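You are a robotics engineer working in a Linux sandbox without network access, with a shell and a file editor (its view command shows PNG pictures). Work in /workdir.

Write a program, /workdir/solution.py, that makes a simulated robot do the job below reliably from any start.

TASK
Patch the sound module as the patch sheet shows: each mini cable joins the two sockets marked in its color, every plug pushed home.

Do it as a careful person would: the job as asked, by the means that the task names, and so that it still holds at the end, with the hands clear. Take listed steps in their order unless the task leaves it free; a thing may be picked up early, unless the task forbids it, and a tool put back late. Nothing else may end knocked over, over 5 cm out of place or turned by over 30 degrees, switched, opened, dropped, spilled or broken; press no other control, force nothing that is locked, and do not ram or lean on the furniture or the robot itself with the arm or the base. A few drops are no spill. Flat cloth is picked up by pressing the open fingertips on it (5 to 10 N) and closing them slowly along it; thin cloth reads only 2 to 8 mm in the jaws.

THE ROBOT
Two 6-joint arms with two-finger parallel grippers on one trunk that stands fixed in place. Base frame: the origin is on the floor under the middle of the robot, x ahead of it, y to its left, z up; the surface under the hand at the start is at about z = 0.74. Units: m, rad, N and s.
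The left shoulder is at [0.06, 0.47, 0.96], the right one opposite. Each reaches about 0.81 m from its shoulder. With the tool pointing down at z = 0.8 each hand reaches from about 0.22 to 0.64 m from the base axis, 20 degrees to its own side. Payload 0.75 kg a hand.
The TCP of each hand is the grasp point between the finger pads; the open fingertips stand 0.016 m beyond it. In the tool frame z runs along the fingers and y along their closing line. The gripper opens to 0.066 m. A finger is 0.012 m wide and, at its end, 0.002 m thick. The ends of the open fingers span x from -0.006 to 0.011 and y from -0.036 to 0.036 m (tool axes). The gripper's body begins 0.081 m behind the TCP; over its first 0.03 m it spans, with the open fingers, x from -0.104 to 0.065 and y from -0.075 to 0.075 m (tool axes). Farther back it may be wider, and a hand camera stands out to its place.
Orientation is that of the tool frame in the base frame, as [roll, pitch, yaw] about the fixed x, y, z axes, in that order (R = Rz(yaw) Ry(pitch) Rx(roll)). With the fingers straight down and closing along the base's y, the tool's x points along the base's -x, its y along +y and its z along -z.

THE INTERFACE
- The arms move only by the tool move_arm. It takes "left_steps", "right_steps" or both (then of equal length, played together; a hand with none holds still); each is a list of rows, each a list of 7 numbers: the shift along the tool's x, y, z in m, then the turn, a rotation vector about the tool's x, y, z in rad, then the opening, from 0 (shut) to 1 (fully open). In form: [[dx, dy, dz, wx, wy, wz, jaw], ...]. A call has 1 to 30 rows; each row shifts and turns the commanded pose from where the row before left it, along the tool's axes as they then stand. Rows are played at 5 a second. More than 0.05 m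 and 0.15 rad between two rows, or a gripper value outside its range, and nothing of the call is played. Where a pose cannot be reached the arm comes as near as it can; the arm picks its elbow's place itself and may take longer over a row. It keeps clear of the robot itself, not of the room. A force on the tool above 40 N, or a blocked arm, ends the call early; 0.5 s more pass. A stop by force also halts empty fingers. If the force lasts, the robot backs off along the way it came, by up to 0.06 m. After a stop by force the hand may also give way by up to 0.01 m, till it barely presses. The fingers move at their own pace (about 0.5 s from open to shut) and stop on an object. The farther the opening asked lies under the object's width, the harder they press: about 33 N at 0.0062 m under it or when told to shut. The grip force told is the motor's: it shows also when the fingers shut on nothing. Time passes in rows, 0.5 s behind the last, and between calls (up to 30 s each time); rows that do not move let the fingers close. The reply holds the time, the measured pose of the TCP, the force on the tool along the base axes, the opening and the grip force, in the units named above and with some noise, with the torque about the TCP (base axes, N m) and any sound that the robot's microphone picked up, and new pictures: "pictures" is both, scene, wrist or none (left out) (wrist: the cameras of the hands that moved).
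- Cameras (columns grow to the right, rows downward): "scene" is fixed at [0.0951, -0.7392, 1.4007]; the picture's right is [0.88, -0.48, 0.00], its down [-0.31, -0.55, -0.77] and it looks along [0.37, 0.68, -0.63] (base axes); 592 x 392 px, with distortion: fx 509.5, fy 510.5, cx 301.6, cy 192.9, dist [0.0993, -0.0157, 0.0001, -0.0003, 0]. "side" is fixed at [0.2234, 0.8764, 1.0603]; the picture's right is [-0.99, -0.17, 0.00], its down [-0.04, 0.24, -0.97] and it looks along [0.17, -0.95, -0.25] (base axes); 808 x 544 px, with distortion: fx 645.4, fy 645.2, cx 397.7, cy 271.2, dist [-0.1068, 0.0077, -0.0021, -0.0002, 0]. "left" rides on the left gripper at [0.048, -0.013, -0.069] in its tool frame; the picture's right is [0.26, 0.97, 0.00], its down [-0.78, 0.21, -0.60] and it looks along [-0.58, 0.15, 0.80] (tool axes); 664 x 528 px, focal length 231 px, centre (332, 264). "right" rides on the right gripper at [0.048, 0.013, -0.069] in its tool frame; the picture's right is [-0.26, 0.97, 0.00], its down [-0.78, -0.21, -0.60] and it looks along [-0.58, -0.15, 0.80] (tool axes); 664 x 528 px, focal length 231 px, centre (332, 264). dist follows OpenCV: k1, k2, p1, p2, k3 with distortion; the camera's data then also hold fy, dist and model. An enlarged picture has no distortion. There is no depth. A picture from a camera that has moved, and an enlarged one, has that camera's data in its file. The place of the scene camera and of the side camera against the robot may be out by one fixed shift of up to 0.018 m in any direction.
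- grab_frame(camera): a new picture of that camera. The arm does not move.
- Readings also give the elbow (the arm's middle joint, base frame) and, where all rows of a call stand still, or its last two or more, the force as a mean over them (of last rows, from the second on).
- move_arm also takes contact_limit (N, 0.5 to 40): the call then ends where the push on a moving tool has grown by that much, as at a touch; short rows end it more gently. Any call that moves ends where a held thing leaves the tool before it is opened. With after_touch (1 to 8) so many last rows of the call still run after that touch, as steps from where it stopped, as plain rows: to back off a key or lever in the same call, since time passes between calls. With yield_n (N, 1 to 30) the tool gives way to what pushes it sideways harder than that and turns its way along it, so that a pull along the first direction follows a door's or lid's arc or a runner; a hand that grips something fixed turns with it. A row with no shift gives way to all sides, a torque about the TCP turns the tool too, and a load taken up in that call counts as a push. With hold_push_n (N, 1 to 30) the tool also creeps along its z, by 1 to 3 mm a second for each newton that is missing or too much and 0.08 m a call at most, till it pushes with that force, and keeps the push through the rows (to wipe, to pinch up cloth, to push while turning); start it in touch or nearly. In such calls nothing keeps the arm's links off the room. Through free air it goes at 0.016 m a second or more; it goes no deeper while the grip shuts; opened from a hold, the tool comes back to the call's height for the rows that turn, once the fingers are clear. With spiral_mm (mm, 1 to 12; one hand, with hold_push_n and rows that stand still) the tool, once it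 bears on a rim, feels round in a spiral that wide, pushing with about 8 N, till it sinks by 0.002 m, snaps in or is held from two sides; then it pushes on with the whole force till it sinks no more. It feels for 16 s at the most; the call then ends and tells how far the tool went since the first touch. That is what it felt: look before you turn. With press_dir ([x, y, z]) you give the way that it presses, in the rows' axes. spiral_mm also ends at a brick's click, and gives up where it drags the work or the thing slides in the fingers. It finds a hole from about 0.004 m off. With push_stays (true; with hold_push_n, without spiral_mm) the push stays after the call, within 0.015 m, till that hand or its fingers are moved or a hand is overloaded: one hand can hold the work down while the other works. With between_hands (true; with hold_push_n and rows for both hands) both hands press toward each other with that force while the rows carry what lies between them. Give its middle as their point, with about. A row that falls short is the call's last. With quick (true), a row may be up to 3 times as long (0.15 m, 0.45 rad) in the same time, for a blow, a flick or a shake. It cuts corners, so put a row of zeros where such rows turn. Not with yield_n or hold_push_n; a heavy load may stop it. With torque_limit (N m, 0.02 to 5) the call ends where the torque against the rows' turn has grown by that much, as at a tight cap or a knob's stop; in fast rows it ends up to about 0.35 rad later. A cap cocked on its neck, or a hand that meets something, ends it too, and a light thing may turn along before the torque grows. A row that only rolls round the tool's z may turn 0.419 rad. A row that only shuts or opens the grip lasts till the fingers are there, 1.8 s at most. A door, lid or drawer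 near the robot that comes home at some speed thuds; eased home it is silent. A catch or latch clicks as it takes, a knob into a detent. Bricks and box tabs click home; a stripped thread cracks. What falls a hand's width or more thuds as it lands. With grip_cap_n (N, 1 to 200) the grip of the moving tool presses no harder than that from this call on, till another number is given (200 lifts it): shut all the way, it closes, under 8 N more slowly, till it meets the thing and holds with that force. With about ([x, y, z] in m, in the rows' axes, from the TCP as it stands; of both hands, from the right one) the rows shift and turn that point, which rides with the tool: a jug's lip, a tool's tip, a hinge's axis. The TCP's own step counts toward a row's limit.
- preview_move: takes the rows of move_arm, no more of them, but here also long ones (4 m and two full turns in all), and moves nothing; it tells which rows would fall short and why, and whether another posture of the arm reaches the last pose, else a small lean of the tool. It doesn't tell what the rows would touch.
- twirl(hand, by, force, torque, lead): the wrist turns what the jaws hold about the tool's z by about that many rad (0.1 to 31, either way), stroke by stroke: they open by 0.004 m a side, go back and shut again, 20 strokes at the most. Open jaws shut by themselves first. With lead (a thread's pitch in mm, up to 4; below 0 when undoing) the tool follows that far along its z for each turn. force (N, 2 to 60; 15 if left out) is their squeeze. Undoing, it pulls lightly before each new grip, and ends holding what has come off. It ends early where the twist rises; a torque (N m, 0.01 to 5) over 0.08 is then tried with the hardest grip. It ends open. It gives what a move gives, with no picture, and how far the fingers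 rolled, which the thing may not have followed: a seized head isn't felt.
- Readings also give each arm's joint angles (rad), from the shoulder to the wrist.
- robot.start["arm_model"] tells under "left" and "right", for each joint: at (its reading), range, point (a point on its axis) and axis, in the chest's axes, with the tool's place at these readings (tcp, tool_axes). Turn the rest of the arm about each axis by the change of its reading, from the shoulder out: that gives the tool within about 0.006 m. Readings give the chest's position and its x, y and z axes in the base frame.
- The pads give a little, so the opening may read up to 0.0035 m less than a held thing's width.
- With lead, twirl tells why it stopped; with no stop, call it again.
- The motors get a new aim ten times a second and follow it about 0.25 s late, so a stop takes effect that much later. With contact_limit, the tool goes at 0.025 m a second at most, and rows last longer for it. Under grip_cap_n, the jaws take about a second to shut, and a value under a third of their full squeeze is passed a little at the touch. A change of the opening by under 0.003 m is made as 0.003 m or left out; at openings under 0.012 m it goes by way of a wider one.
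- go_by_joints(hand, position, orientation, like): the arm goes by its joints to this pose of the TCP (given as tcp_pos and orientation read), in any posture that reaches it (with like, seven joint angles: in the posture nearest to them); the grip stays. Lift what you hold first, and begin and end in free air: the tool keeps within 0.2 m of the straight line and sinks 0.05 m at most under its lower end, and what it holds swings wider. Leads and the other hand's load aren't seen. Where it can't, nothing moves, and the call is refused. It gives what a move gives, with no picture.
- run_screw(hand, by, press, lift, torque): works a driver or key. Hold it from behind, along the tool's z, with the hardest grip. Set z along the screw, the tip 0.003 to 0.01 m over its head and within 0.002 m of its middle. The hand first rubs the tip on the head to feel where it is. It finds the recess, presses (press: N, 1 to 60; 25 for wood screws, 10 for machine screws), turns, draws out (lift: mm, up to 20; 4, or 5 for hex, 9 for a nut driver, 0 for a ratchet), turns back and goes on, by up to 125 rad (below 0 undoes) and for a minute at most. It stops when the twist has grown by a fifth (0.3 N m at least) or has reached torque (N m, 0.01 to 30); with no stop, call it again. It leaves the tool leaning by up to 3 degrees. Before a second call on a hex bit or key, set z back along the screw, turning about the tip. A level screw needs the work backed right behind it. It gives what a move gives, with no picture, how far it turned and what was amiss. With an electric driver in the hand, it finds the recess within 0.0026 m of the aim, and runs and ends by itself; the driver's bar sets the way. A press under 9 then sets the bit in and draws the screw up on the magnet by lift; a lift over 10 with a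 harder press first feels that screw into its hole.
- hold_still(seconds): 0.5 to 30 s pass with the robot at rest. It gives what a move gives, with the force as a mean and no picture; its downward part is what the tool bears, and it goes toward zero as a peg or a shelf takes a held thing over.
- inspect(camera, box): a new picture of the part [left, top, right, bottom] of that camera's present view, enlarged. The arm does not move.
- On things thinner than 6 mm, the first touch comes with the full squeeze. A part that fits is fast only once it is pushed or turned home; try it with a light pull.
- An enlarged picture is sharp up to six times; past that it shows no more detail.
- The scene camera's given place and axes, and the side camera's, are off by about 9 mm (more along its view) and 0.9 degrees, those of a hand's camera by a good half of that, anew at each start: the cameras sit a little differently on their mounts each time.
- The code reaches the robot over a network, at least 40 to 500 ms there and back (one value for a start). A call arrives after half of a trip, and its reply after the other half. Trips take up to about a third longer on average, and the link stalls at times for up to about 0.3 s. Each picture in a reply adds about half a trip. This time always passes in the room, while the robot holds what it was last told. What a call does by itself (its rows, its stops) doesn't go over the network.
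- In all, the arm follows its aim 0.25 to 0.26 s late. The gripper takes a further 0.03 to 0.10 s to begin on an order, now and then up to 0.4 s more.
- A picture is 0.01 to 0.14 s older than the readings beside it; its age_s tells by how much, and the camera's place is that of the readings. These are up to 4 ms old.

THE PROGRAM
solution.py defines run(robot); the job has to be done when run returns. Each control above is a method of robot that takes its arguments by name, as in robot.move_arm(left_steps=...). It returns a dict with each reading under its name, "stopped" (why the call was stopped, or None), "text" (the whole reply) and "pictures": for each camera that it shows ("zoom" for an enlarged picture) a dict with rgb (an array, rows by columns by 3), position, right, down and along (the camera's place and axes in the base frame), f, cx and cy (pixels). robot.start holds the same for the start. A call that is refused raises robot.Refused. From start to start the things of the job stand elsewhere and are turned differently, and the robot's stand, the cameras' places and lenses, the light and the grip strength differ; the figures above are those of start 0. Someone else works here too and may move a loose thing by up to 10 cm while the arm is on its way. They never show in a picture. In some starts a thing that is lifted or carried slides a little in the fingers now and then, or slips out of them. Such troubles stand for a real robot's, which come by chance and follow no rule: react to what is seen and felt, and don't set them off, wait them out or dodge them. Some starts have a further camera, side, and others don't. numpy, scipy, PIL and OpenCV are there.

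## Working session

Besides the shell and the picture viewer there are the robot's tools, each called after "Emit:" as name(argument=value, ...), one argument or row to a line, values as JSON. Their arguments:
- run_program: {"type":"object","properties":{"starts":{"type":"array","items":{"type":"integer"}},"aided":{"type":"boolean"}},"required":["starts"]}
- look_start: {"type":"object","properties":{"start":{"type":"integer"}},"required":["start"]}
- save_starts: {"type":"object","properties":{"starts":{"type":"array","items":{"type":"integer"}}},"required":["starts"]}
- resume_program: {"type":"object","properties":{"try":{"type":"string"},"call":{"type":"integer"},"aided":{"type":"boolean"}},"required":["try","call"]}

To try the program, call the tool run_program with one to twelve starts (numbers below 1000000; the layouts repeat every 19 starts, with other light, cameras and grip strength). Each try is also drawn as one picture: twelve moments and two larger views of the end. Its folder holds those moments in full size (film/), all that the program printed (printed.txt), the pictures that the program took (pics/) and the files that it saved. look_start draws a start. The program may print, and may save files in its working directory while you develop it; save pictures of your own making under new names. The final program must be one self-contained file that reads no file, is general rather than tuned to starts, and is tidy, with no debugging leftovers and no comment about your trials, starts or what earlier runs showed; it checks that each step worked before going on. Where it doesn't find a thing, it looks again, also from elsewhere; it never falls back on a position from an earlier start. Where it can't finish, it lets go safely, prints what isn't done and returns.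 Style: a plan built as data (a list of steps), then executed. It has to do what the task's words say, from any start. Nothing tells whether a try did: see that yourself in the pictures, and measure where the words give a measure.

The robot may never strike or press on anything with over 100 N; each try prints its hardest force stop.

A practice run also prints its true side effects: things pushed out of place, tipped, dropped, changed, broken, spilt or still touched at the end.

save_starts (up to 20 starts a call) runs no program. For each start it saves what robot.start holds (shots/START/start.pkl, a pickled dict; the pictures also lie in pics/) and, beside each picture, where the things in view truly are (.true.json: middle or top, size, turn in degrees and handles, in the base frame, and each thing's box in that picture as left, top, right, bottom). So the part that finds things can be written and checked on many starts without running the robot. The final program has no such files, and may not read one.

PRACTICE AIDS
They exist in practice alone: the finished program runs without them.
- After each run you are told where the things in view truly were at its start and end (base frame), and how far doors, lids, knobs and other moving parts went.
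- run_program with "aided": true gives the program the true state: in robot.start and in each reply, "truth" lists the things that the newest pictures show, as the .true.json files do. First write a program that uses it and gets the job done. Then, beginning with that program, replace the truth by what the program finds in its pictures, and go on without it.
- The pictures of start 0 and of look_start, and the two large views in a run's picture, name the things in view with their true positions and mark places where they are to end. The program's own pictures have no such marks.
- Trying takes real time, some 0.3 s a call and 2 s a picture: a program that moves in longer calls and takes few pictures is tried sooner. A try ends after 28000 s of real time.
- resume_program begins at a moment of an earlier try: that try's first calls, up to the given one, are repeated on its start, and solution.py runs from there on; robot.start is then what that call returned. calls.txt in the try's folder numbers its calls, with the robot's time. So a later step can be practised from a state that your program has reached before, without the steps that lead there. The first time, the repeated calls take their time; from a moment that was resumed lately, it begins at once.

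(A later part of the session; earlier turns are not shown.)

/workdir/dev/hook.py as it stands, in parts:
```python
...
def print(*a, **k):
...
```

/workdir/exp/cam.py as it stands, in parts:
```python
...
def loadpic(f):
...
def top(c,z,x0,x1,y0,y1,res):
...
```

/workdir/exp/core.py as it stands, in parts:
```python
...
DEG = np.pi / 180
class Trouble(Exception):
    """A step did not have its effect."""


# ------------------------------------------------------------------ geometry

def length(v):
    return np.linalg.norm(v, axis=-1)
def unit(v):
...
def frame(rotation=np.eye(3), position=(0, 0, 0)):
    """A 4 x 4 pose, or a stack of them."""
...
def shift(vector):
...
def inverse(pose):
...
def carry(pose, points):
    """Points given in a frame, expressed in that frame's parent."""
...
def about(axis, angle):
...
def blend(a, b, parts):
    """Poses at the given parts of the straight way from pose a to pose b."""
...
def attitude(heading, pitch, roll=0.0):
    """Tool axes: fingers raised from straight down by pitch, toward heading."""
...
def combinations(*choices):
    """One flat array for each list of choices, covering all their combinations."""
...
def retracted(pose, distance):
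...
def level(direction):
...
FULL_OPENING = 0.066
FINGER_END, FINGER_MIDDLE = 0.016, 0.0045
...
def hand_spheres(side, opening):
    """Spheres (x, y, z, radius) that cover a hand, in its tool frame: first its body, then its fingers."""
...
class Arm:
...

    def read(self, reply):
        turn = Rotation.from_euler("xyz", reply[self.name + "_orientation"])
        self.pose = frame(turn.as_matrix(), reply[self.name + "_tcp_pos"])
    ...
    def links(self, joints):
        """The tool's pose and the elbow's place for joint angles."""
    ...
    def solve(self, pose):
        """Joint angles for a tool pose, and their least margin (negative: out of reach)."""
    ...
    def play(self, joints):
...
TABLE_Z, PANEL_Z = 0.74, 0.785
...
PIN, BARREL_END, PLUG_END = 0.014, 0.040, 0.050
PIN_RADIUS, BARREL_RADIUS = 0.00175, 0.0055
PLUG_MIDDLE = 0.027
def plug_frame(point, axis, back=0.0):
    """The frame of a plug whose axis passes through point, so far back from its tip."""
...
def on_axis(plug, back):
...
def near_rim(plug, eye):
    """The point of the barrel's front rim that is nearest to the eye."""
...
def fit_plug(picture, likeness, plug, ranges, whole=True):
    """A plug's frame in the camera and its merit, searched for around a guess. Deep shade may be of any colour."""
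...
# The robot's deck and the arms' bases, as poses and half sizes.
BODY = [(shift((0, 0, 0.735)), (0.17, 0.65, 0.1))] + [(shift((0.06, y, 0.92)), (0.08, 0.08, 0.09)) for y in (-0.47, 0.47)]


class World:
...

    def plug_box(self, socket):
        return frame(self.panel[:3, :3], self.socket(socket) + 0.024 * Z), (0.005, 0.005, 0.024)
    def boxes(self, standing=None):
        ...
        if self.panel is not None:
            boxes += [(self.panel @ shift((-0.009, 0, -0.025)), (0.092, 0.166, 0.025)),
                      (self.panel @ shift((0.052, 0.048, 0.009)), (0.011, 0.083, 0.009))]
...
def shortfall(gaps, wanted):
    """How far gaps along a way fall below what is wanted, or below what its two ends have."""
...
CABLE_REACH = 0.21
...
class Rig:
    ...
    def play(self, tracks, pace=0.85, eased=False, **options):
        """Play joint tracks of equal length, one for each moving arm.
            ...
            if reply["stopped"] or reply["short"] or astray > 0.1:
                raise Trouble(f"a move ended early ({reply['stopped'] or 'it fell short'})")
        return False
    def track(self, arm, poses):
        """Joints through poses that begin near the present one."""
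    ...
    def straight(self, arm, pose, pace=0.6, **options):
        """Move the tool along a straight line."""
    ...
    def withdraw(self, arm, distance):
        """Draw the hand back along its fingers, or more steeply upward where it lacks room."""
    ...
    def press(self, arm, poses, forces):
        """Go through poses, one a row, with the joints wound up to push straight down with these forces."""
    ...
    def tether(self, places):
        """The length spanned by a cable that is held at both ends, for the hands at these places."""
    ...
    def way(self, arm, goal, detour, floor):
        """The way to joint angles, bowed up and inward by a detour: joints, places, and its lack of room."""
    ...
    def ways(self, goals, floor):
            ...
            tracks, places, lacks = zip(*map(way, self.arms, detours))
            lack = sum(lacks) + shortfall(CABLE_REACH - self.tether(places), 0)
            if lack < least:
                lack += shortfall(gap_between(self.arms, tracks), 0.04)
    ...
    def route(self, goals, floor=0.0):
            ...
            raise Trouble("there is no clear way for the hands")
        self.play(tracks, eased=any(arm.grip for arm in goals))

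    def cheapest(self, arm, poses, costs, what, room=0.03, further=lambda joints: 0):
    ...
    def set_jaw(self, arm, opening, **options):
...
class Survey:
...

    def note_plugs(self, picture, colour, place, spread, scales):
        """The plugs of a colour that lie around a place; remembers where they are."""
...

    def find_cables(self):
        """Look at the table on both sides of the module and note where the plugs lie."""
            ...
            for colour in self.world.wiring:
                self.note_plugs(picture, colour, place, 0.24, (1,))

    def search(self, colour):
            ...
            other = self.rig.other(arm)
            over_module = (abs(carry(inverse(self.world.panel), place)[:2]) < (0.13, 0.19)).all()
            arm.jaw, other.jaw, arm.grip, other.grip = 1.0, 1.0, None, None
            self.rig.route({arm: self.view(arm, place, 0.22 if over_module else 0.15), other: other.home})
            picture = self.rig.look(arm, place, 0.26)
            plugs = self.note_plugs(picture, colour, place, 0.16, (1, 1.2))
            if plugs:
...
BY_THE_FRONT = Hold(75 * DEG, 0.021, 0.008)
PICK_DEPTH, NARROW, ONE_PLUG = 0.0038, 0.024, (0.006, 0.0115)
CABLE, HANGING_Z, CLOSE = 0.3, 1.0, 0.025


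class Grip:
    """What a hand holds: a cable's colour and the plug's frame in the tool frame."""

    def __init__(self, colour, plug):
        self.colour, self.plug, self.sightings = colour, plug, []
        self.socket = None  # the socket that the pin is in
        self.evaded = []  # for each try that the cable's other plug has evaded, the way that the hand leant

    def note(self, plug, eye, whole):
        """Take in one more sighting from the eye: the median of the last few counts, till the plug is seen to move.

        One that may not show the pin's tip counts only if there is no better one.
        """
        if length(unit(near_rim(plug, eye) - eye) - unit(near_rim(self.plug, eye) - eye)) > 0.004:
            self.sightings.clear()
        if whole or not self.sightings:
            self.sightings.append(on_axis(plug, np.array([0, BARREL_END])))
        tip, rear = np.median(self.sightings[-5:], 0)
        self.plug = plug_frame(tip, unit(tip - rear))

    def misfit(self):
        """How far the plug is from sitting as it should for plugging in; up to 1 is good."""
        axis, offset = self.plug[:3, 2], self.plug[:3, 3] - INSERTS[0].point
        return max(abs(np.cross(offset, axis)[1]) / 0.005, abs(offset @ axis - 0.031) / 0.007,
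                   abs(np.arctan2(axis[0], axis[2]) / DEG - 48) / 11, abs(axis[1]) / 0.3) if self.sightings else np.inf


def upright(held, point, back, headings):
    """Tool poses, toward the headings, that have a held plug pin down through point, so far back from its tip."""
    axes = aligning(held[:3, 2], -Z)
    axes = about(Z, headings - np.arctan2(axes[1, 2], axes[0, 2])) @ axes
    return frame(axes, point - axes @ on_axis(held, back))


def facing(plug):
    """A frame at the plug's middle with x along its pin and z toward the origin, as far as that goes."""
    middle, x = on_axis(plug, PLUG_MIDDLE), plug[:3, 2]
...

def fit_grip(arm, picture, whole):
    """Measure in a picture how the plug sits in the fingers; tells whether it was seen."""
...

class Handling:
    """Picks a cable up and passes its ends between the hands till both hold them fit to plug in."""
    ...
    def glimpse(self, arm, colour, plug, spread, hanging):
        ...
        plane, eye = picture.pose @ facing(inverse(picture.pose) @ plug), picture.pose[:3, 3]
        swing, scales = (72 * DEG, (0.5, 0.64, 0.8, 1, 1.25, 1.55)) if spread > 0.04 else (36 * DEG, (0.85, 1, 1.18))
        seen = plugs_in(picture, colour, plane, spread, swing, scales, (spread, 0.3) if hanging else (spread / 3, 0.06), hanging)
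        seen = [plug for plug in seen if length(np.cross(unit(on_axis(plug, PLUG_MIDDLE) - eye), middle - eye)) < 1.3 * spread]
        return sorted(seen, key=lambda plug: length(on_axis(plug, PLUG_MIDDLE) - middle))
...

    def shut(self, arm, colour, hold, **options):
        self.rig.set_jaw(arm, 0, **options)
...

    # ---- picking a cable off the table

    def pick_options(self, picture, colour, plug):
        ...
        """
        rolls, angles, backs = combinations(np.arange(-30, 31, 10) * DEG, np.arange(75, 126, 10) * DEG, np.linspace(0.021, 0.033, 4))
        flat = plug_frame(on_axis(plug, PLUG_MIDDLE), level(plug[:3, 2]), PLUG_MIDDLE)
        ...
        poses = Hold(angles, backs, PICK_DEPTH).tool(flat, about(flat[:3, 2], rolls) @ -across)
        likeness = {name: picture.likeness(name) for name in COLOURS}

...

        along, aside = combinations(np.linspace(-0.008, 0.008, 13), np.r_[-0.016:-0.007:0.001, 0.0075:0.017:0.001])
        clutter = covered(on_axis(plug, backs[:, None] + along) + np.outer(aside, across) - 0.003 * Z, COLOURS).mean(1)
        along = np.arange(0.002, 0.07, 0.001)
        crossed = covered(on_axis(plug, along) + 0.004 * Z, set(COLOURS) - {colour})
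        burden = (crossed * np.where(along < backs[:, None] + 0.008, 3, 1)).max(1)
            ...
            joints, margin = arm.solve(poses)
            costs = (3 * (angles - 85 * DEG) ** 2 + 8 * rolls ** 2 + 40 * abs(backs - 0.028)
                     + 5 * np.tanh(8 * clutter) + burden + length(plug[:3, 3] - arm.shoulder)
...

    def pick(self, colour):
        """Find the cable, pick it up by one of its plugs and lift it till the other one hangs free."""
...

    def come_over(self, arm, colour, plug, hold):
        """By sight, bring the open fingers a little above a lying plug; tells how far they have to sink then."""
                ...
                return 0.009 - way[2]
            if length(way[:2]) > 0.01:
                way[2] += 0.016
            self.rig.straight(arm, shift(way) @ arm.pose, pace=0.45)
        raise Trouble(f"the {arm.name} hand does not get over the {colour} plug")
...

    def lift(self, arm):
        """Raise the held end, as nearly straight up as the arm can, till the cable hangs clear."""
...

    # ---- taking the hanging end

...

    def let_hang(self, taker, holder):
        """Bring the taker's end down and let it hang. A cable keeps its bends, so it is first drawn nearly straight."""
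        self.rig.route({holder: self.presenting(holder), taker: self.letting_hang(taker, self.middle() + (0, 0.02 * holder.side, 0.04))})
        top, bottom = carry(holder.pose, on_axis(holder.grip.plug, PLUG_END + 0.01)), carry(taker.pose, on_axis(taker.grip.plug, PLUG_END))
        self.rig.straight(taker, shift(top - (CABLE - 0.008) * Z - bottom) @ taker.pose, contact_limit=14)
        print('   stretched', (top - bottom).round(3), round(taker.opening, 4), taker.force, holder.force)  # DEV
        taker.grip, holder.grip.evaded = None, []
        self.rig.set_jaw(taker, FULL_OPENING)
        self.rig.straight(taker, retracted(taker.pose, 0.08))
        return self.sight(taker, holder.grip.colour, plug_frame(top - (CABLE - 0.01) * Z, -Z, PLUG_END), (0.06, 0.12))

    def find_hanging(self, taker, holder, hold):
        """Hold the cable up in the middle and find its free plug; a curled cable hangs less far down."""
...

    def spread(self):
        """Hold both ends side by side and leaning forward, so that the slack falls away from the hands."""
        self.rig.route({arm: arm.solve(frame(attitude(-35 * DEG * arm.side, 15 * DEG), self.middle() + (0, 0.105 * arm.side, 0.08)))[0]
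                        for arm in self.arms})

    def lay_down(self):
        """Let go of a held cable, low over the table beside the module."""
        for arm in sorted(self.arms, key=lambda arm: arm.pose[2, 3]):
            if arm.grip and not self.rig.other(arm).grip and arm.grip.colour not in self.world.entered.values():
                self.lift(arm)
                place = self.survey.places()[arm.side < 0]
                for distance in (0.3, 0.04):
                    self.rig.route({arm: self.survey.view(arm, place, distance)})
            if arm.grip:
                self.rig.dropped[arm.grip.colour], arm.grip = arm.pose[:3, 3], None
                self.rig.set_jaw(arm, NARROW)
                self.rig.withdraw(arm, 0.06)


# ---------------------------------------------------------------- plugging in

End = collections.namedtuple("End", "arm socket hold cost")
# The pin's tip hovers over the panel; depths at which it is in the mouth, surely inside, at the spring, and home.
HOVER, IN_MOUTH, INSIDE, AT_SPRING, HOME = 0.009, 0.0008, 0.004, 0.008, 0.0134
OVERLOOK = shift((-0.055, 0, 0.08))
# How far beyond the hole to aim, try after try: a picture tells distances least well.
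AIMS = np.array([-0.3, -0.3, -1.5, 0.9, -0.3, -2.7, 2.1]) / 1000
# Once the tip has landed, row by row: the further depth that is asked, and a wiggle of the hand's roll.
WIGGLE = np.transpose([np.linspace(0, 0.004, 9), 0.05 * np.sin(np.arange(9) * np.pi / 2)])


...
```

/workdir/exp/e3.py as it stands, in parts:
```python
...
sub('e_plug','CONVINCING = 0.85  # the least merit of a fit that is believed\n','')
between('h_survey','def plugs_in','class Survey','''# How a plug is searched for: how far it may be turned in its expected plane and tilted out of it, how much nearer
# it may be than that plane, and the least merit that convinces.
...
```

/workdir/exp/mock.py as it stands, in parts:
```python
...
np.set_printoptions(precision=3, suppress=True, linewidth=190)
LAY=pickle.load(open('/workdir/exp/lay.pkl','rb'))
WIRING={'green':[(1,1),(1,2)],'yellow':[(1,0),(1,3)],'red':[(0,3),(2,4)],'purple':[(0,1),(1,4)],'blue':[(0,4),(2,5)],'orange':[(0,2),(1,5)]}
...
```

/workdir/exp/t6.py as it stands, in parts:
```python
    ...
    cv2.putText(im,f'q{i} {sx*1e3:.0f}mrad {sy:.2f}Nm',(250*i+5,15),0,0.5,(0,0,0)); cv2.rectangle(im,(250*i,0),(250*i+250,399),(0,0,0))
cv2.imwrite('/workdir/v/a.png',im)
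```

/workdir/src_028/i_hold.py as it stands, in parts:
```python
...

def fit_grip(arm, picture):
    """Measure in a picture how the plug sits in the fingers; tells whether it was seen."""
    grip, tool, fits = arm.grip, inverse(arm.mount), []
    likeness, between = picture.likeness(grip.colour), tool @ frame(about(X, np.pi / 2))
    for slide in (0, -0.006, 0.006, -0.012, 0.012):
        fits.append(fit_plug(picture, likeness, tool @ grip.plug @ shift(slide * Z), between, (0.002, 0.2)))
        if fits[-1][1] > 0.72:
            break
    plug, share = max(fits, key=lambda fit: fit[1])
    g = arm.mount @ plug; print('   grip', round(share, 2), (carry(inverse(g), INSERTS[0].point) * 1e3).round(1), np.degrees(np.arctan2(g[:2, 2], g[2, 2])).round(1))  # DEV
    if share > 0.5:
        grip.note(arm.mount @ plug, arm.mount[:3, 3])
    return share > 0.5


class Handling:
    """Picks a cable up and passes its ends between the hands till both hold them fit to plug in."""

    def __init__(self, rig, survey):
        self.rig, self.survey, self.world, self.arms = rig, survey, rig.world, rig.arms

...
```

```bash
cd /workdir && cat > exp/t61.py <<'E'
from cam import *
import sys
L=pickle.load(open('/workdir/exp/lay.pkl','rb'))
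ims=[]
for n in range(19):
    P=L[n]['panel']; q=np.array([(np.linalg.inv(P)@[*p,1])[:2] for v in L[n]['plugs'].values() for p,y in v.items()])
    print(n,P[:2,3].round(3),round(np.degrees(np.arctan2(P[1,0],P[0,0]))),q[:,0].min().round(3),q[:,0].max().round(3),abs(q[:,1]).min().round(3),abs(q[:,1]).max().round(3))
    c=loadpic(f'/workdir/shots/{n}/pics/000_scene.png')
    im=top(c,0.74,0.1,0.85,-0.65,0.65,0.003)
    def px(p): return (int((0.65-p[1])/0.003),int((0.85-p[0])/0.003))
    im=np.ascontiguousarray(im[:,:,::-1])
    a,b=[(P@[-0.135,y,0,1])[:3] for y in (-.4,.4)]; cv2.line(im,px(a),px(b),(0,0,255),1)
    cv2.putText(im,str(n),(4,20),0,.7,(0,255,255),2); ims.append(im)
ims.append(ims[0]*0)
cv2.imwrite('/workdir/v/a.png',np.vstack([np.hstack(ims[i:i+4]) for i in range(0,20,4)]))
E
cd exp && python3 t61.py
```

```text
0 [ 0.464 -0.002] 4 -0.176 0.051 0.192 0.397
1 [ 0.38  -0.106] 7 -0.09 0.008 0.201 0.396
2 [0.408 0.046] -3 -0.134 0.023 0.184 0.403
3 [0.527 0.034] -4 -0.192 -0.033 0.209 0.352
4 [0.426 0.036] -2 -0.155 0.024 0.188 0.408
5 [0.511 0.092] 1 -0.161 -0.007 0.163 0.402
6 [ 0.491 -0.01 ] -2 -0.176 -0.023 0.189 0.396
7 [0.525 0.082] -1 -0.168 0.003 0.088 0.424
8 [ 0.399 -0.103] 2 -0.101 0.049 0.192 0.408
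9 [0.32  0.102] 1 -0.099 0.102 0.182 0.383
10 [0.433 0.103] -2 -0.182 0.03 0.085 0.378
11 [ 0.38  -0.025] 1 -0.159 0.028 0.185 0.431
12 [ 0.501 -0.102] -8 -0.201 0.101 0.2 0.375
13 [0.471 0.051] -4 -0.111 0.019 0.193 0.393
14 [ 0.488 -0.037] 0 -0.122 0.057 0.178 0.367
15 [0.386 0.054] -1 -0.09 0.065 0.206 0.376
16 [0.462 0.006] 1 -0.128 0.027 0.215 0.377
17 [0.423 0.116] 6 -0.114 -0.007 0.199 0.375
18 [ 0.473 -0.049] -4 -0.137 0.073 0.206 0.318
```

View /workdir/v/a.png

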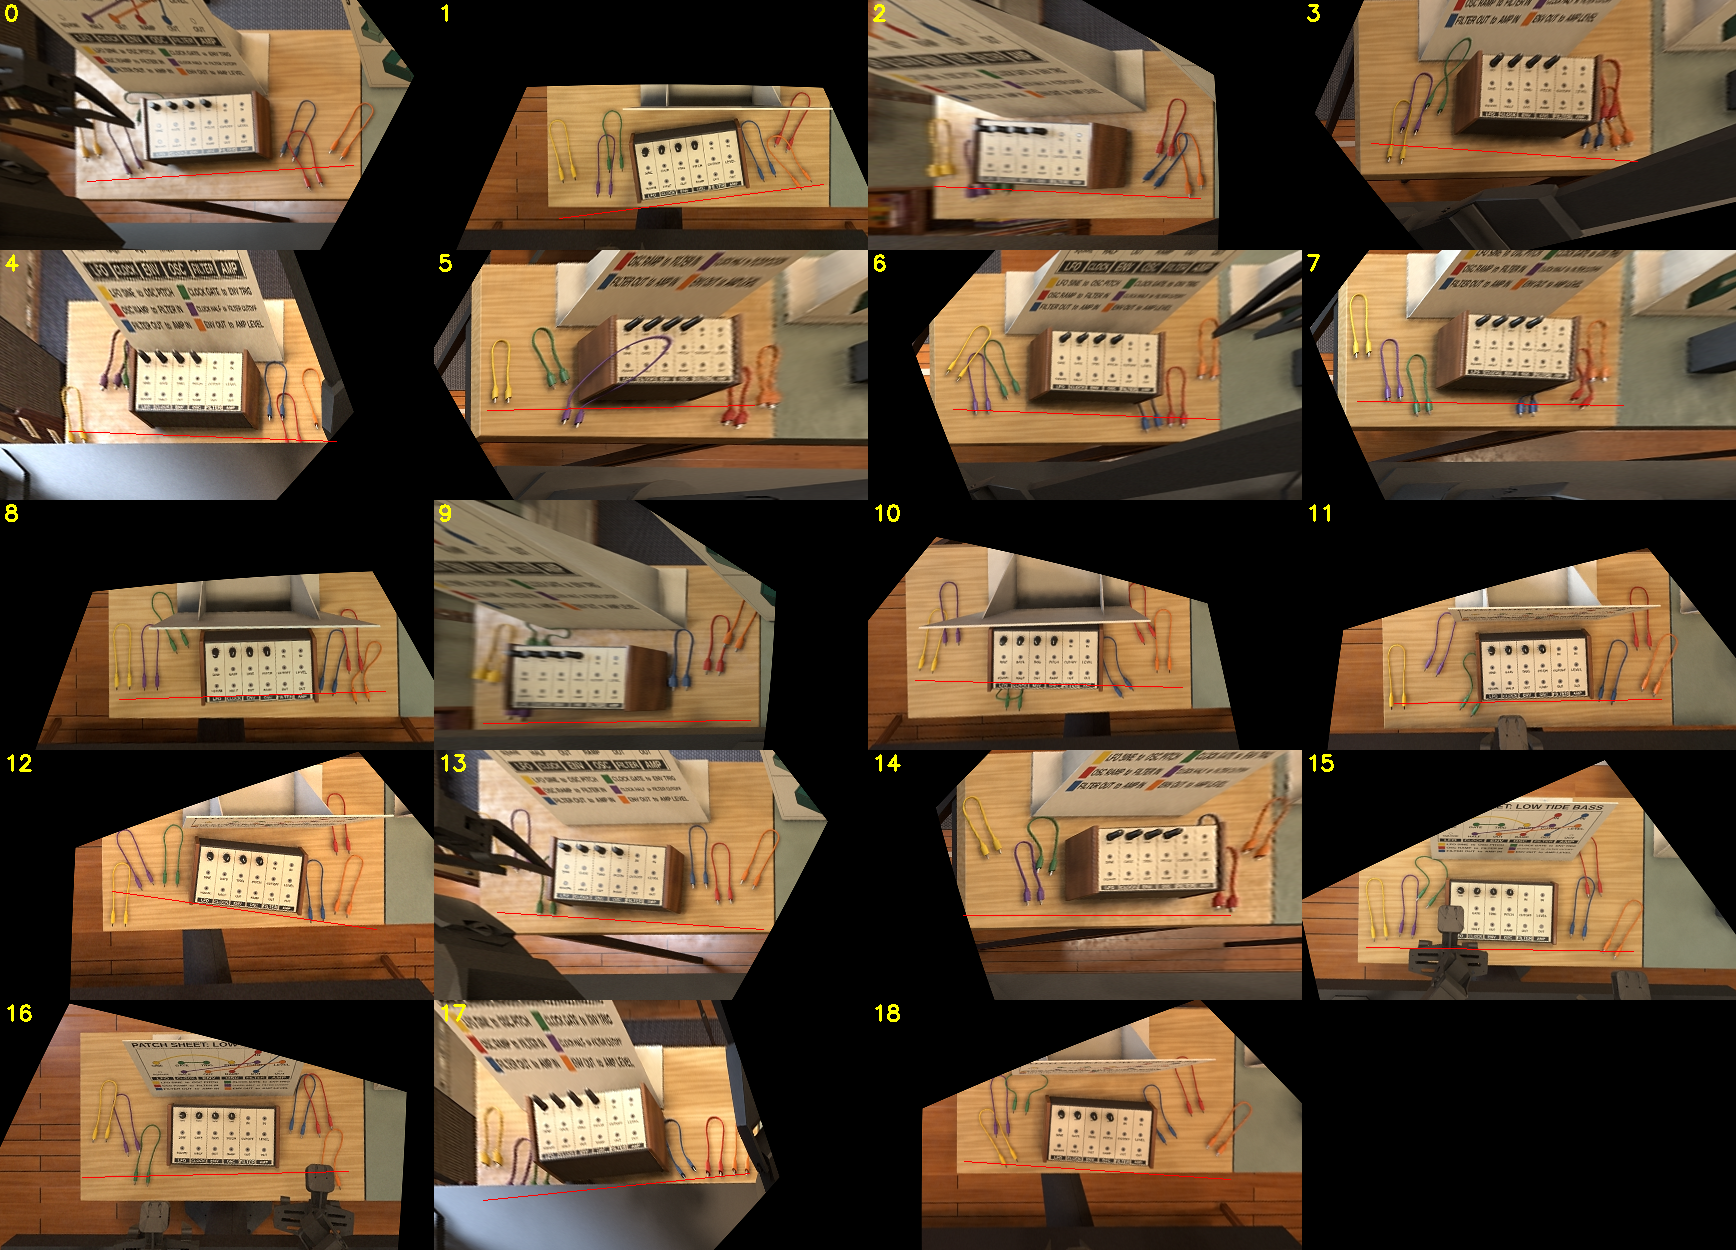

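```bash
cd /workdir && cat > /tmp/e1.py <<'E'
import sys; sys.path.insert(0,'/workdir/exp')
from ed import *
# ---------------- world
sub('f_world','''    def plug_box(self, socket):''','''    def over_module(self, places, margin):
        return (abs(carry(inverse(self.panel), places)[..., :2] - MODULE_MIDDLE[:2]) < MODULE_HALF[:2] + margin).all(-1)

    def plug_box(self, socket):''')
sub('f_world','''(self.panel @ shift((-0.009, 0, -0.025)), (0.092, 0.166, 0.025)),''','''(self.panel @ shift(MODULE_MIDDLE), MODULE_HALF),''')
sub('f_world','''for y in (-0.47, 0.47)]
''','''for y in (-0.47, 0.47)]
MODULE_MIDDLE, MODULE_HALF = np.array([(-0.009, 0, -0.025), (0.092, 0.166, 0.025)])
''')
# ---------------- rig
sub('g_rig','''            lack = sum(lacks) + shortfall(CABLE_REACH - self.tether(places), 0)
''','''            # A cable between the hands must not be drawn taut, nor get so slack that a loop of it catches on them.
            span = self.tether(places)
            lack = sum(lacks) + shortfall(CABLE_REACH - span, 0) + 0.2 * all(arm.grip for arm in self.arms) * shortfall(span, 0.19)
''')
sub('g_rig','''        self.play(tracks, eased=any(arm.grip for arm in goals))
''','''        with self.retracing(tracks):
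            self.play(tracks, eased=any(arm.grip for arm in goals))

    @contextlib.contextmanager
    def retracing(self, tracks):
        """If the arms are held up on these tracks, take them a little way back."""
        try:
            yield
        except HeldUp:
            reached = np.argmin(sum(length(track - arm.joints) for arm, track in tracks.items()))
            self.play({arm: track[max(0, reached - 5):reached + 1][::-1] for arm, track in tracks.items()}, pace=0.5)
            raise
''')
sub('g_rig','''raise Trouble(f"a move ended early''','''raise HeldUp(f"a move ended early''')
sub('a_geometry','''    """A step did not have its effect."""
''','''    """A step did not have its effect."""


class HeldUp(Trouble):
    """Something kept an arm from its goal."""
''')
# ---------------- survey
between('h_survey','    def note_plugs(','    def find_cables(','''    def note_plugs(self, picture, colour, place, spread):
        """The loose plugs of a colour that lie around a place; remembers where they are."""
        plugs, eye = plugs_in(picture, colour, shift([*place[:2], TABLE_Z + 0.008]), spread, LYING_ANYWHERE), picture.pose[:3, 3]
        for socket in set(self.world.wiring[colour]) & set(self.world.entered):
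            standing = self.world.socket(socket) + 0.015 * Z
            plugs = [plug for plug in plugs if length(np.cross(unit(on_axis(plug, PLUG_MIDDLE) - eye), standing - eye)) > 0.025]
        if plugs:
            self.lying[colour] = np.mean([on_axis(plug, PLUG_MIDDLE) for plug in plugs[:2]], 0)
        return plugs[:2]

''')
sub('h_survey','self.note_plugs(picture, colour, place, 0.24, (1,))','self.note_plugs(picture, colour, place, 0.24)')
sub('h_survey','self.note_plugs(picture, colour, place, 0.16, (1, 1.2))','self.note_plugs(picture, colour, place, 0.16)')
sub('h_survey','''            over_module = (abs(carry(inverse(self.world.panel), place)[:2]) < (0.13, 0.19)).all()
''','')
sub('h_survey','0.22 if over_module else 0.15','0.22 if self.world.over_module(place, 0.03) else 0.15')
# ---------------- hold
between('i_hold','PICK_DEPTH, NARROW','def upright(','''PICK_DEPTH, NARROW, ONE_PLUG = 0.0038, 0.024, (0.006, 0.0115)
CABLE, HANGING_Z, CLOSE = 0.3, 1.0, 0.025
# How far the hand leans to swivel a plug on the table: at first, and at most, with its housing just clear of the table.
SWIVEL_TILT, STEEPEST_TILT = 43 * DEG, 49 * DEG
# How far from its expected place a held plug is searched for, in the tool frame: along, across and out of the
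# fingers' plane; and how far turned in and out of that plane.
GRIP_RANGES = np.array([0.01, 0.008, 0.002, 0.55, 0.3])


class Grip:
    """What a hand holds: a cable's colour and the plug's frame in the tool frame."""

    def __init__(self, colour, plug):
        self.colour, self.plug = colour, plug
        self.sightings, self.unseen = [], 0
        self.socket = None  # the socket that the pin is in
        self.evaded = []  # for each try that the cable's other plug has evaded, the way that the hand leant

    def note(self, plug, eye):
        """Take in one more sighting from the eye: the median of the last few counts, till the plug is seen to move."""
        if length(unit(near_rim(plug, eye) - eye) - unit(near_rim(self.plug, eye) - eye)) > 0.004:
            self.sightings.clear()
        self.sightings.append(on_axis(plug, np.array([0, BARREL_END])))
        tip, rear = np.median(self.sightings[-5:], 0)
        self.plug = plug_frame(tip, unit(tip - rear))

    def angle(self):
        """The angle between the fingers and the pin."""
        return np.arctan2(self.plug[0, 2], self.plug[2, 2])

    def clearance(self, side):
        """How far the whole hand stays behind the pin's tip."""
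        spheres = hand_spheres(side, 2 * BARREL_RADIUS)
        return ((self.plug[:3, 3] - spheres[:, :3]) @ self.plug[:3, 2] - spheres[:, 3]).min()

    def misfit(self, side):
        """How far the plug is from sitting as it should for plugging in; up to 1 will do."""
        back = (self.plug[0, 3] - FINGER_MIDDLE) / max(self.plug[0, 2], 0.1)
        depth = FINGER_END - on_axis(self.plug, back)[2]
        return max(abs(depth - 0.012) / 0.01, abs(back - 0.031) / 0.009, abs(self.angle() / DEG - 46) / 16,
                   abs(self.plug[1, 2]) / 0.3, (0.025 - self.clearance(side)) / 0.02, self.unseen / 2.5)


''')
between('i_hold','def fit_grip(','class Handling','''def fit_grip(arm, picture):
    """Measure in a picture how the plug sits in the fingers; tells whether it was seen."""
    grip, tool = arm.grip, inverse(arm.mount)
    along, across = about(Y, grip.angle())[:, [2, 0]].T
    ranges = GRIP_RANGES[:, None] * [along, across, Y, across, Y] @ tool[:3, :3].T
    plug, merit = fit_plug(picture, picture.likeness(grip.colour), tool @ grip.plug, ranges)
    g = arm.mount @ plug; b = (g[0, 3] - FINGER_MIDDLE) / max(g[0, 2], 0.1); print('   grip', round(merit, 2), 'back', round(b * 1e3, 1), 'depth', round((FINGER_END - on_axis(g, b)[2]) * 1e3, 1), np.degrees(np.arctan2(g[:2, 2], g[2, 2])).round(1))  # DEV
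    grip.unseen = 0 if merit > 0.85 else grip.unseen + 1
    if not grip.unseen:
        grip.note(arm.mount @ plug, arm.mount[:3, 3])
    return not grip.unseen


def covered(picture, points, colours):
    """For points in the base frame, whether the picture shows one of the colours there."""
    pixels = picture.pixel(carry(inverse(picture.pose), points))
    return picture.shows(pixels) & (np.max([sample(picture.likeness(colour), pixels) for colour in colours], 0) > 0.6)


''')
between('i_hold','''        swing, scales = (72''','''        seen = [plug for plug in seen if''','''        search = LYING_NEAR if not hanging else HANGING_ANYWHERE if spread > 0.04 else HANGING_NEAR
        seen = plugs_in(picture, colour, plane, spread, search)
''')
between('i_hold','    def shut(self','    # ---- picking','''    def note_grip(self, arm, colour, hold):
        """Check that the shut fingers hold one plug, and note it."""
        print('   shut', round(arm.opening, 4), arm.force)  # DEV
        if not ONE_PLUG[0] < arm.opening < ONE_PLUG[1]:
            raise Trouble(f"the {arm.name} hand did not get the {colour} plug alone")
        arm.grip = Grip(colour, hold.plug())

    def shut(self, arm, colour, hold):
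        self.rig.set_jaw(arm, 0)
        self.note_grip(arm, colour, hold)

    def see_grip(self, arm):
        return fit_grip(arm, self.rig.look(arm, carry(arm.pose, on_axis(arm.grip.plug, 0.022)), 0.07))

    def let_go(self, arm):
        arm.grip = None
        self.rig.set_jaw(arm, NARROW)

''')
between('i_hold','''        likeness = {name: picture.likeness(name) for name in COLOURS}''','''        along, aside = combinations(np.linspace(-0.008''','')
sub('i_hold','clutter = covered(on_axis(','clutter = covered(picture, on_axis(')
sub('i_hold','crossed = covered(on_axis(','crossed = covered(picture, on_axis(')
sub('i_hold','np.linspace(0.021, 0.033, 4))','np.linspace(0.025, 0.034, 4))')
sub('i_hold','40 * abs(backs - 0.028)','150 * abs(backs - 0.031)')
between('i_hold','    def pick(self, colour):','    def come_over(','''    def pick(self, colour, handicaps=None):
        """Find a loose plug and pick it up, swivelled in the grip for plugging in; handicaps are costs for each arm."""
        self.world.hanging = None
        for picture, plugs in self.survey.search(colour):
            options = [option for plug in plugs for option in self.pick_options(picture, colour, plug)]
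            cost, arm, plug, hold, pose = min(options, key=lambda option: option[0] + (handicaps[option[1]] if handicaps else 0))
            print('   pick', [round(float(o[0]), 2) for o in options], arm.name, plug[:3, 3].round(3), np.degrees(hold.angle).round(), hold.back)  # DEV
            if cost < 17:
                break
        else:
            raise Trouble(f"no {colour} plug was found within reach")
        other = self.rig.other(arm)
        arm.jaw = NARROW / FULL_OPENING
        self.rig.route({arm: arm.solve(shift(0.05 * Z) @ pose)[0], other: other.home})
        self.touch_down(arm, self.come_over(arm, colour, plug, hold) + 0.002)
        self.rig.set_jaw(arm, 0, grip_cap_n=14)
        if arm.opening > ONE_PLUG[1]:
            self.pass_over_neighbour(arm)
        place = carry(arm.pose, hold.point)
        self.rig.straight(arm, shift(0.01 * Z) @ arm.pose, pace=0.35)
        self.note_grip(arm, colour, hold)
        self.draw_forward(arm, level(plug[:3, 2]))

        def clutter(places):
            around = places[:, None] + 0.004 * np.array(list(itertools.product(range(-3, 4), range(-3, 4), [-1])))
            own = covered(picture, around, [colour]) & (length(places - on_axis(plug, hold.back))[:, None] > 0.015)
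            return 3 * np.tanh(8 * (covered(picture, around, set(COLOURS) - {colour}) | own).mean(1))

        self.swivel(arm, self.resting(arm, place, clutter))

    def draw_forward(self, arm, forward):
        """Raise the plug and draw it forward as far as there is room, out from under a cable that may lie across it."""
        draws = np.linspace(0, 0.05, 6)
        poses = shift(np.outer(draws, forward) + 0.02 * Z) @ arm.pose
        joints, margin = arm.solve(poses)
        slack = CABLE_REACH - self.rig.tether([poses[:, :3, 3]] * 2)
        room = np.min([self.world.gaps(arm, joints)[:, 1:].min(1), margin, slack], 0)
        self.rig.straight(arm, poses[(draws + 5 * np.minimum.accumulate(room).clip(None, 0.02)).argmax()], pace=0.4)

''')
sub('i_hold','''            if length(way[:2]) > 0.01:
                way[2] += 0.016
''','''            way[2] = max(way[2], TABLE_Z + 0.008 - carry(arm.pose, hold.point)[2]) + 0.016 * (length(way[:2]) > 0.01)
''')
between('i_hold','    def lift(self, arm):','    # ---- taking the hanging end','''    def resting(self, arm, place, clutter=lambda places: 0):
        """A pose near a place in which the held plug lies on the table and the hand leans over its cable.

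        Other places are taken only near the module, where the table surely is.
        """
        grid = np.transpose(combinations(np.arange(-0.13, 0.08, 0.02), np.arange(-0.34, 0.35, 0.02), [0]))
        places = np.vstack([place, self.world.panel[:3, 3] + grid]) * (1, 1, 0) + (TABLE_Z + 0.005) * Z
        costs = (15 * length(places - place) + clutter(places) + 99 * self.world.over_module(places, 0.018)
                 + 80 * (self.rig.tether([places] * 2) + 0.02 - CABLE_REACH).clip(0))
        which, headings = combinations(np.argsort(costs)[:70], np.arange(0, 360, 15) * DEG)
        axes = attitude(headings, SWIVEL_TILT, np.pi)
        poses = frame(axes, places[which] - axes @ (FINGER_MIDDLE, 0, FINGER_END - PICK_DEPTH))
        joints = arm.solve(poses)[0]
        gaps = self.world.gaps(arm, joints)[:, 1:]
        costs = (costs[which] + 0.8 * abs(joints - arm.joints)[:, 3:].sum(1) + np.where(gaps.min(1) > 0.006, 0, np.inf)
                 + 2 * cramp(arm.solve(np.array([retracted(poses, 0.03), poses @ frame(about(Y, 6 * DEG))]))[1].min(0)))
        j = self.rig.cheapest(arm, poses, costs, "a free place on the table"); k = length(joints - j).argmin(); print('   resting', (places[which[k]] - place).round(3), round(headings[k] / DEG), round(costs[k], 1), (j - arm.joints).round(1), gaps[k].min().round(3))  # DEV
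        return arm.links(self.rig.cheapest(arm, poses, costs, "a free place on the table"))[0]

    def swivel(self, arm, pose):
        """Press the lightly held plug flat on the table, so that it turns between the fingers; then grip it hard."""
        self.rig.route({arm: arm.solve(retracted(pose, 0.03))[0]})
        pivot, tilt = np.array([FINGER_MIDDLE, 0, FINGER_END - PICK_DEPTH]), SWIVEL_TILT
        arm.grip.plug = frame(about(Y, 60 * DEG - arm.grip.angle()), pivot) @ shift(-pivot) @ arm.grip.plug
        for _ in range(3):
            self.rig.press(arm, blend(arm.pose, pose, np.array([0.3, 0.6, 0.8, 1, 1, 1])), (0, 0, 3, 6, 6, 0))
            print('   swivel', round(tilt / DEG), (carry(arm.pose, pivot)[2] - TABLE_Z).round(4), arm.force)  # DEV
            excess = arm.grip.angle() - 51 * DEG if self.see_grip(arm) else 4 * DEG
            if excess < 3 * DEG:
                break
            more = min(excess, 4 * DEG, STEEPEST_TILT - tilt) * (excess < 17 * DEG)
            tilt, pose = tilt + more, arm.pose @ frame(about(Y, more), pivot + 0.005 * Z) @ shift(-pivot)
        self.rig.straight(arm, shift(0.03 * Z) @ arm.pose, pace=0.5)
        self.rig.set_jaw(arm, 0, grip_cap_n=200)

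    def lift(self, arm):
        """Raise the held end, as nearly straight up as the arm can, till the cable hangs clear.

        The hand first turns its cable's side inward: later, with its fingers level, that turn would wind the cable round them.
        """
        outward = level(arm.pose[:3, 3] - arm.shoulder)
        turns, pitches, reaches = combinations(np.arange(-30, 31, 15) * DEG, np.arange(0, 131, 10) * DEG, np.arange(-0.15, 0.151, 0.03))
        axes = attitude(np.arctan2(outward[1], outward[0]) + turns, pitches, arm.side * 80 * DEG)
        for height in (TABLE_Z + 0.18, HANGING_Z + 0.27):
            if height > arm.pose[2, 3] + 0.04:
                poses = frame(axes, (*arm.pose[:2, 3], height) + np.outer(reaches, outward))
                self.rig.route({arm: self.rig.cheapest(arm, poses, pitches + abs(turns) + 15 * abs(reaches), "up")})

    def pick_up(self, colour):
        """Pick a cable up by one plug, and lift it till the other one hangs free."""
        self.pick(colour)
        self.lift(self.rig.holders()[0])

''')
between('i_hold','    def let_hang(self','    def find_hanging(','''    def let_hang(self, taker, holder):
        """Bring the taker's end down and let it hang; tells where its plug then is."""
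        self.spread()
        self.rig.route({holder: self.presenting(holder), taker: self.letting_hang(taker, self.middle() + (0, 0.02 * holder.side, 0.03))})
        plug = shift(-0.02 * Z) @ taker.pose @ taker.grip.plug
        taker.grip, holder.grip.evaded = None, []
        self.rig.set_jaw(taker, FULL_OPENING)
        self.rig.straight(taker, retracted(taker.pose, 0.08))
        return self.sight(taker, holder.grip.colour, plug_frame(on_axis(plug, PLUG_MIDDLE), -Z, PLUG_MIDDLE), (0.06, 0.12))

''')
between('i_hold','    def spread(self):',None,'''    def spread(self):
        """Hold both ends side by side, with their pins down."""
        goals, turns = {}, np.arange(10, 81, 10) * DEG
        for arm in self.arms:
            held = arm.grip.plug if arm.grip.misfit(arm.side) < 1.25 else INSERTS[0].plug()
            poses = upright(held, self.middle() + (0, 0.1 * arm.side, 0.08), PLUG_MIDDLE, -arm.side * turns)
            goals[arm] = self.rig.cheapest(arm, poses, abs(turns - 45 * DEG), "the middle")
        self.rig.route(goals)

    def put_down(self):
        """Lay a held cable on the table: beside the module, or in front of it once its other end is plugged in."""
        if len(self.rig.holders()) == 2 and not any(arm.grip.socket for arm in self.arms):
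            with contextlib.suppress(Trouble):
                self.spread()
        for arm in sorted(self.rig.holders(), key=lambda arm: arm.pose[2, 3]):
            colour, other = arm.grip.colour, self.rig.other(arm)
            if not (arm.grip.socket or other.grip):
                place = arm.pose[:3, 3] * (1, 1, 0) + TABLE_Z * Z
                if colour not in self.world.entered.values():
                    # The free plug lands far back, and the cable is laid from there toward the robot.
                    far, place = (self.world.panel[:3, 3] + (x, 0.29 * arm.side, TABLE_Z - PANEL_Z) for x in (0.08, -0.07))
                    self.lift(arm)
                    self.rig.route({arm: self.survey.view(arm, far, 0.36), other: other.home})
                pose = self.resting(arm, place)
                self.rig.route({arm: arm.solve(retracted(pose, 0.03))[0], other: other.home})
                self.rig.straight(arm, retracted(pose, 0.01), pace=0.4)
            self.rig.dropped[colour] = arm.pose[:3, 3]
            self.let_go(arm)
            self.rig.withdraw(arm, 0.06)
''')
sub('g_rig','''    def read(self, reply):
        for arm''','''    def holders(self):
        return [arm for arm in self.arms if arm.grip]

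    def read(self, reply):
        for arm''')
E
python3 /tmp/e1.py && grep -n "likeness" src/c_picture.py
```

```text
31:    """For each colour, a table from chroma (50 cells a unit, 0 in the middle) to likeness, 0 to 1."""
78:    def likeness(self, colour):
```

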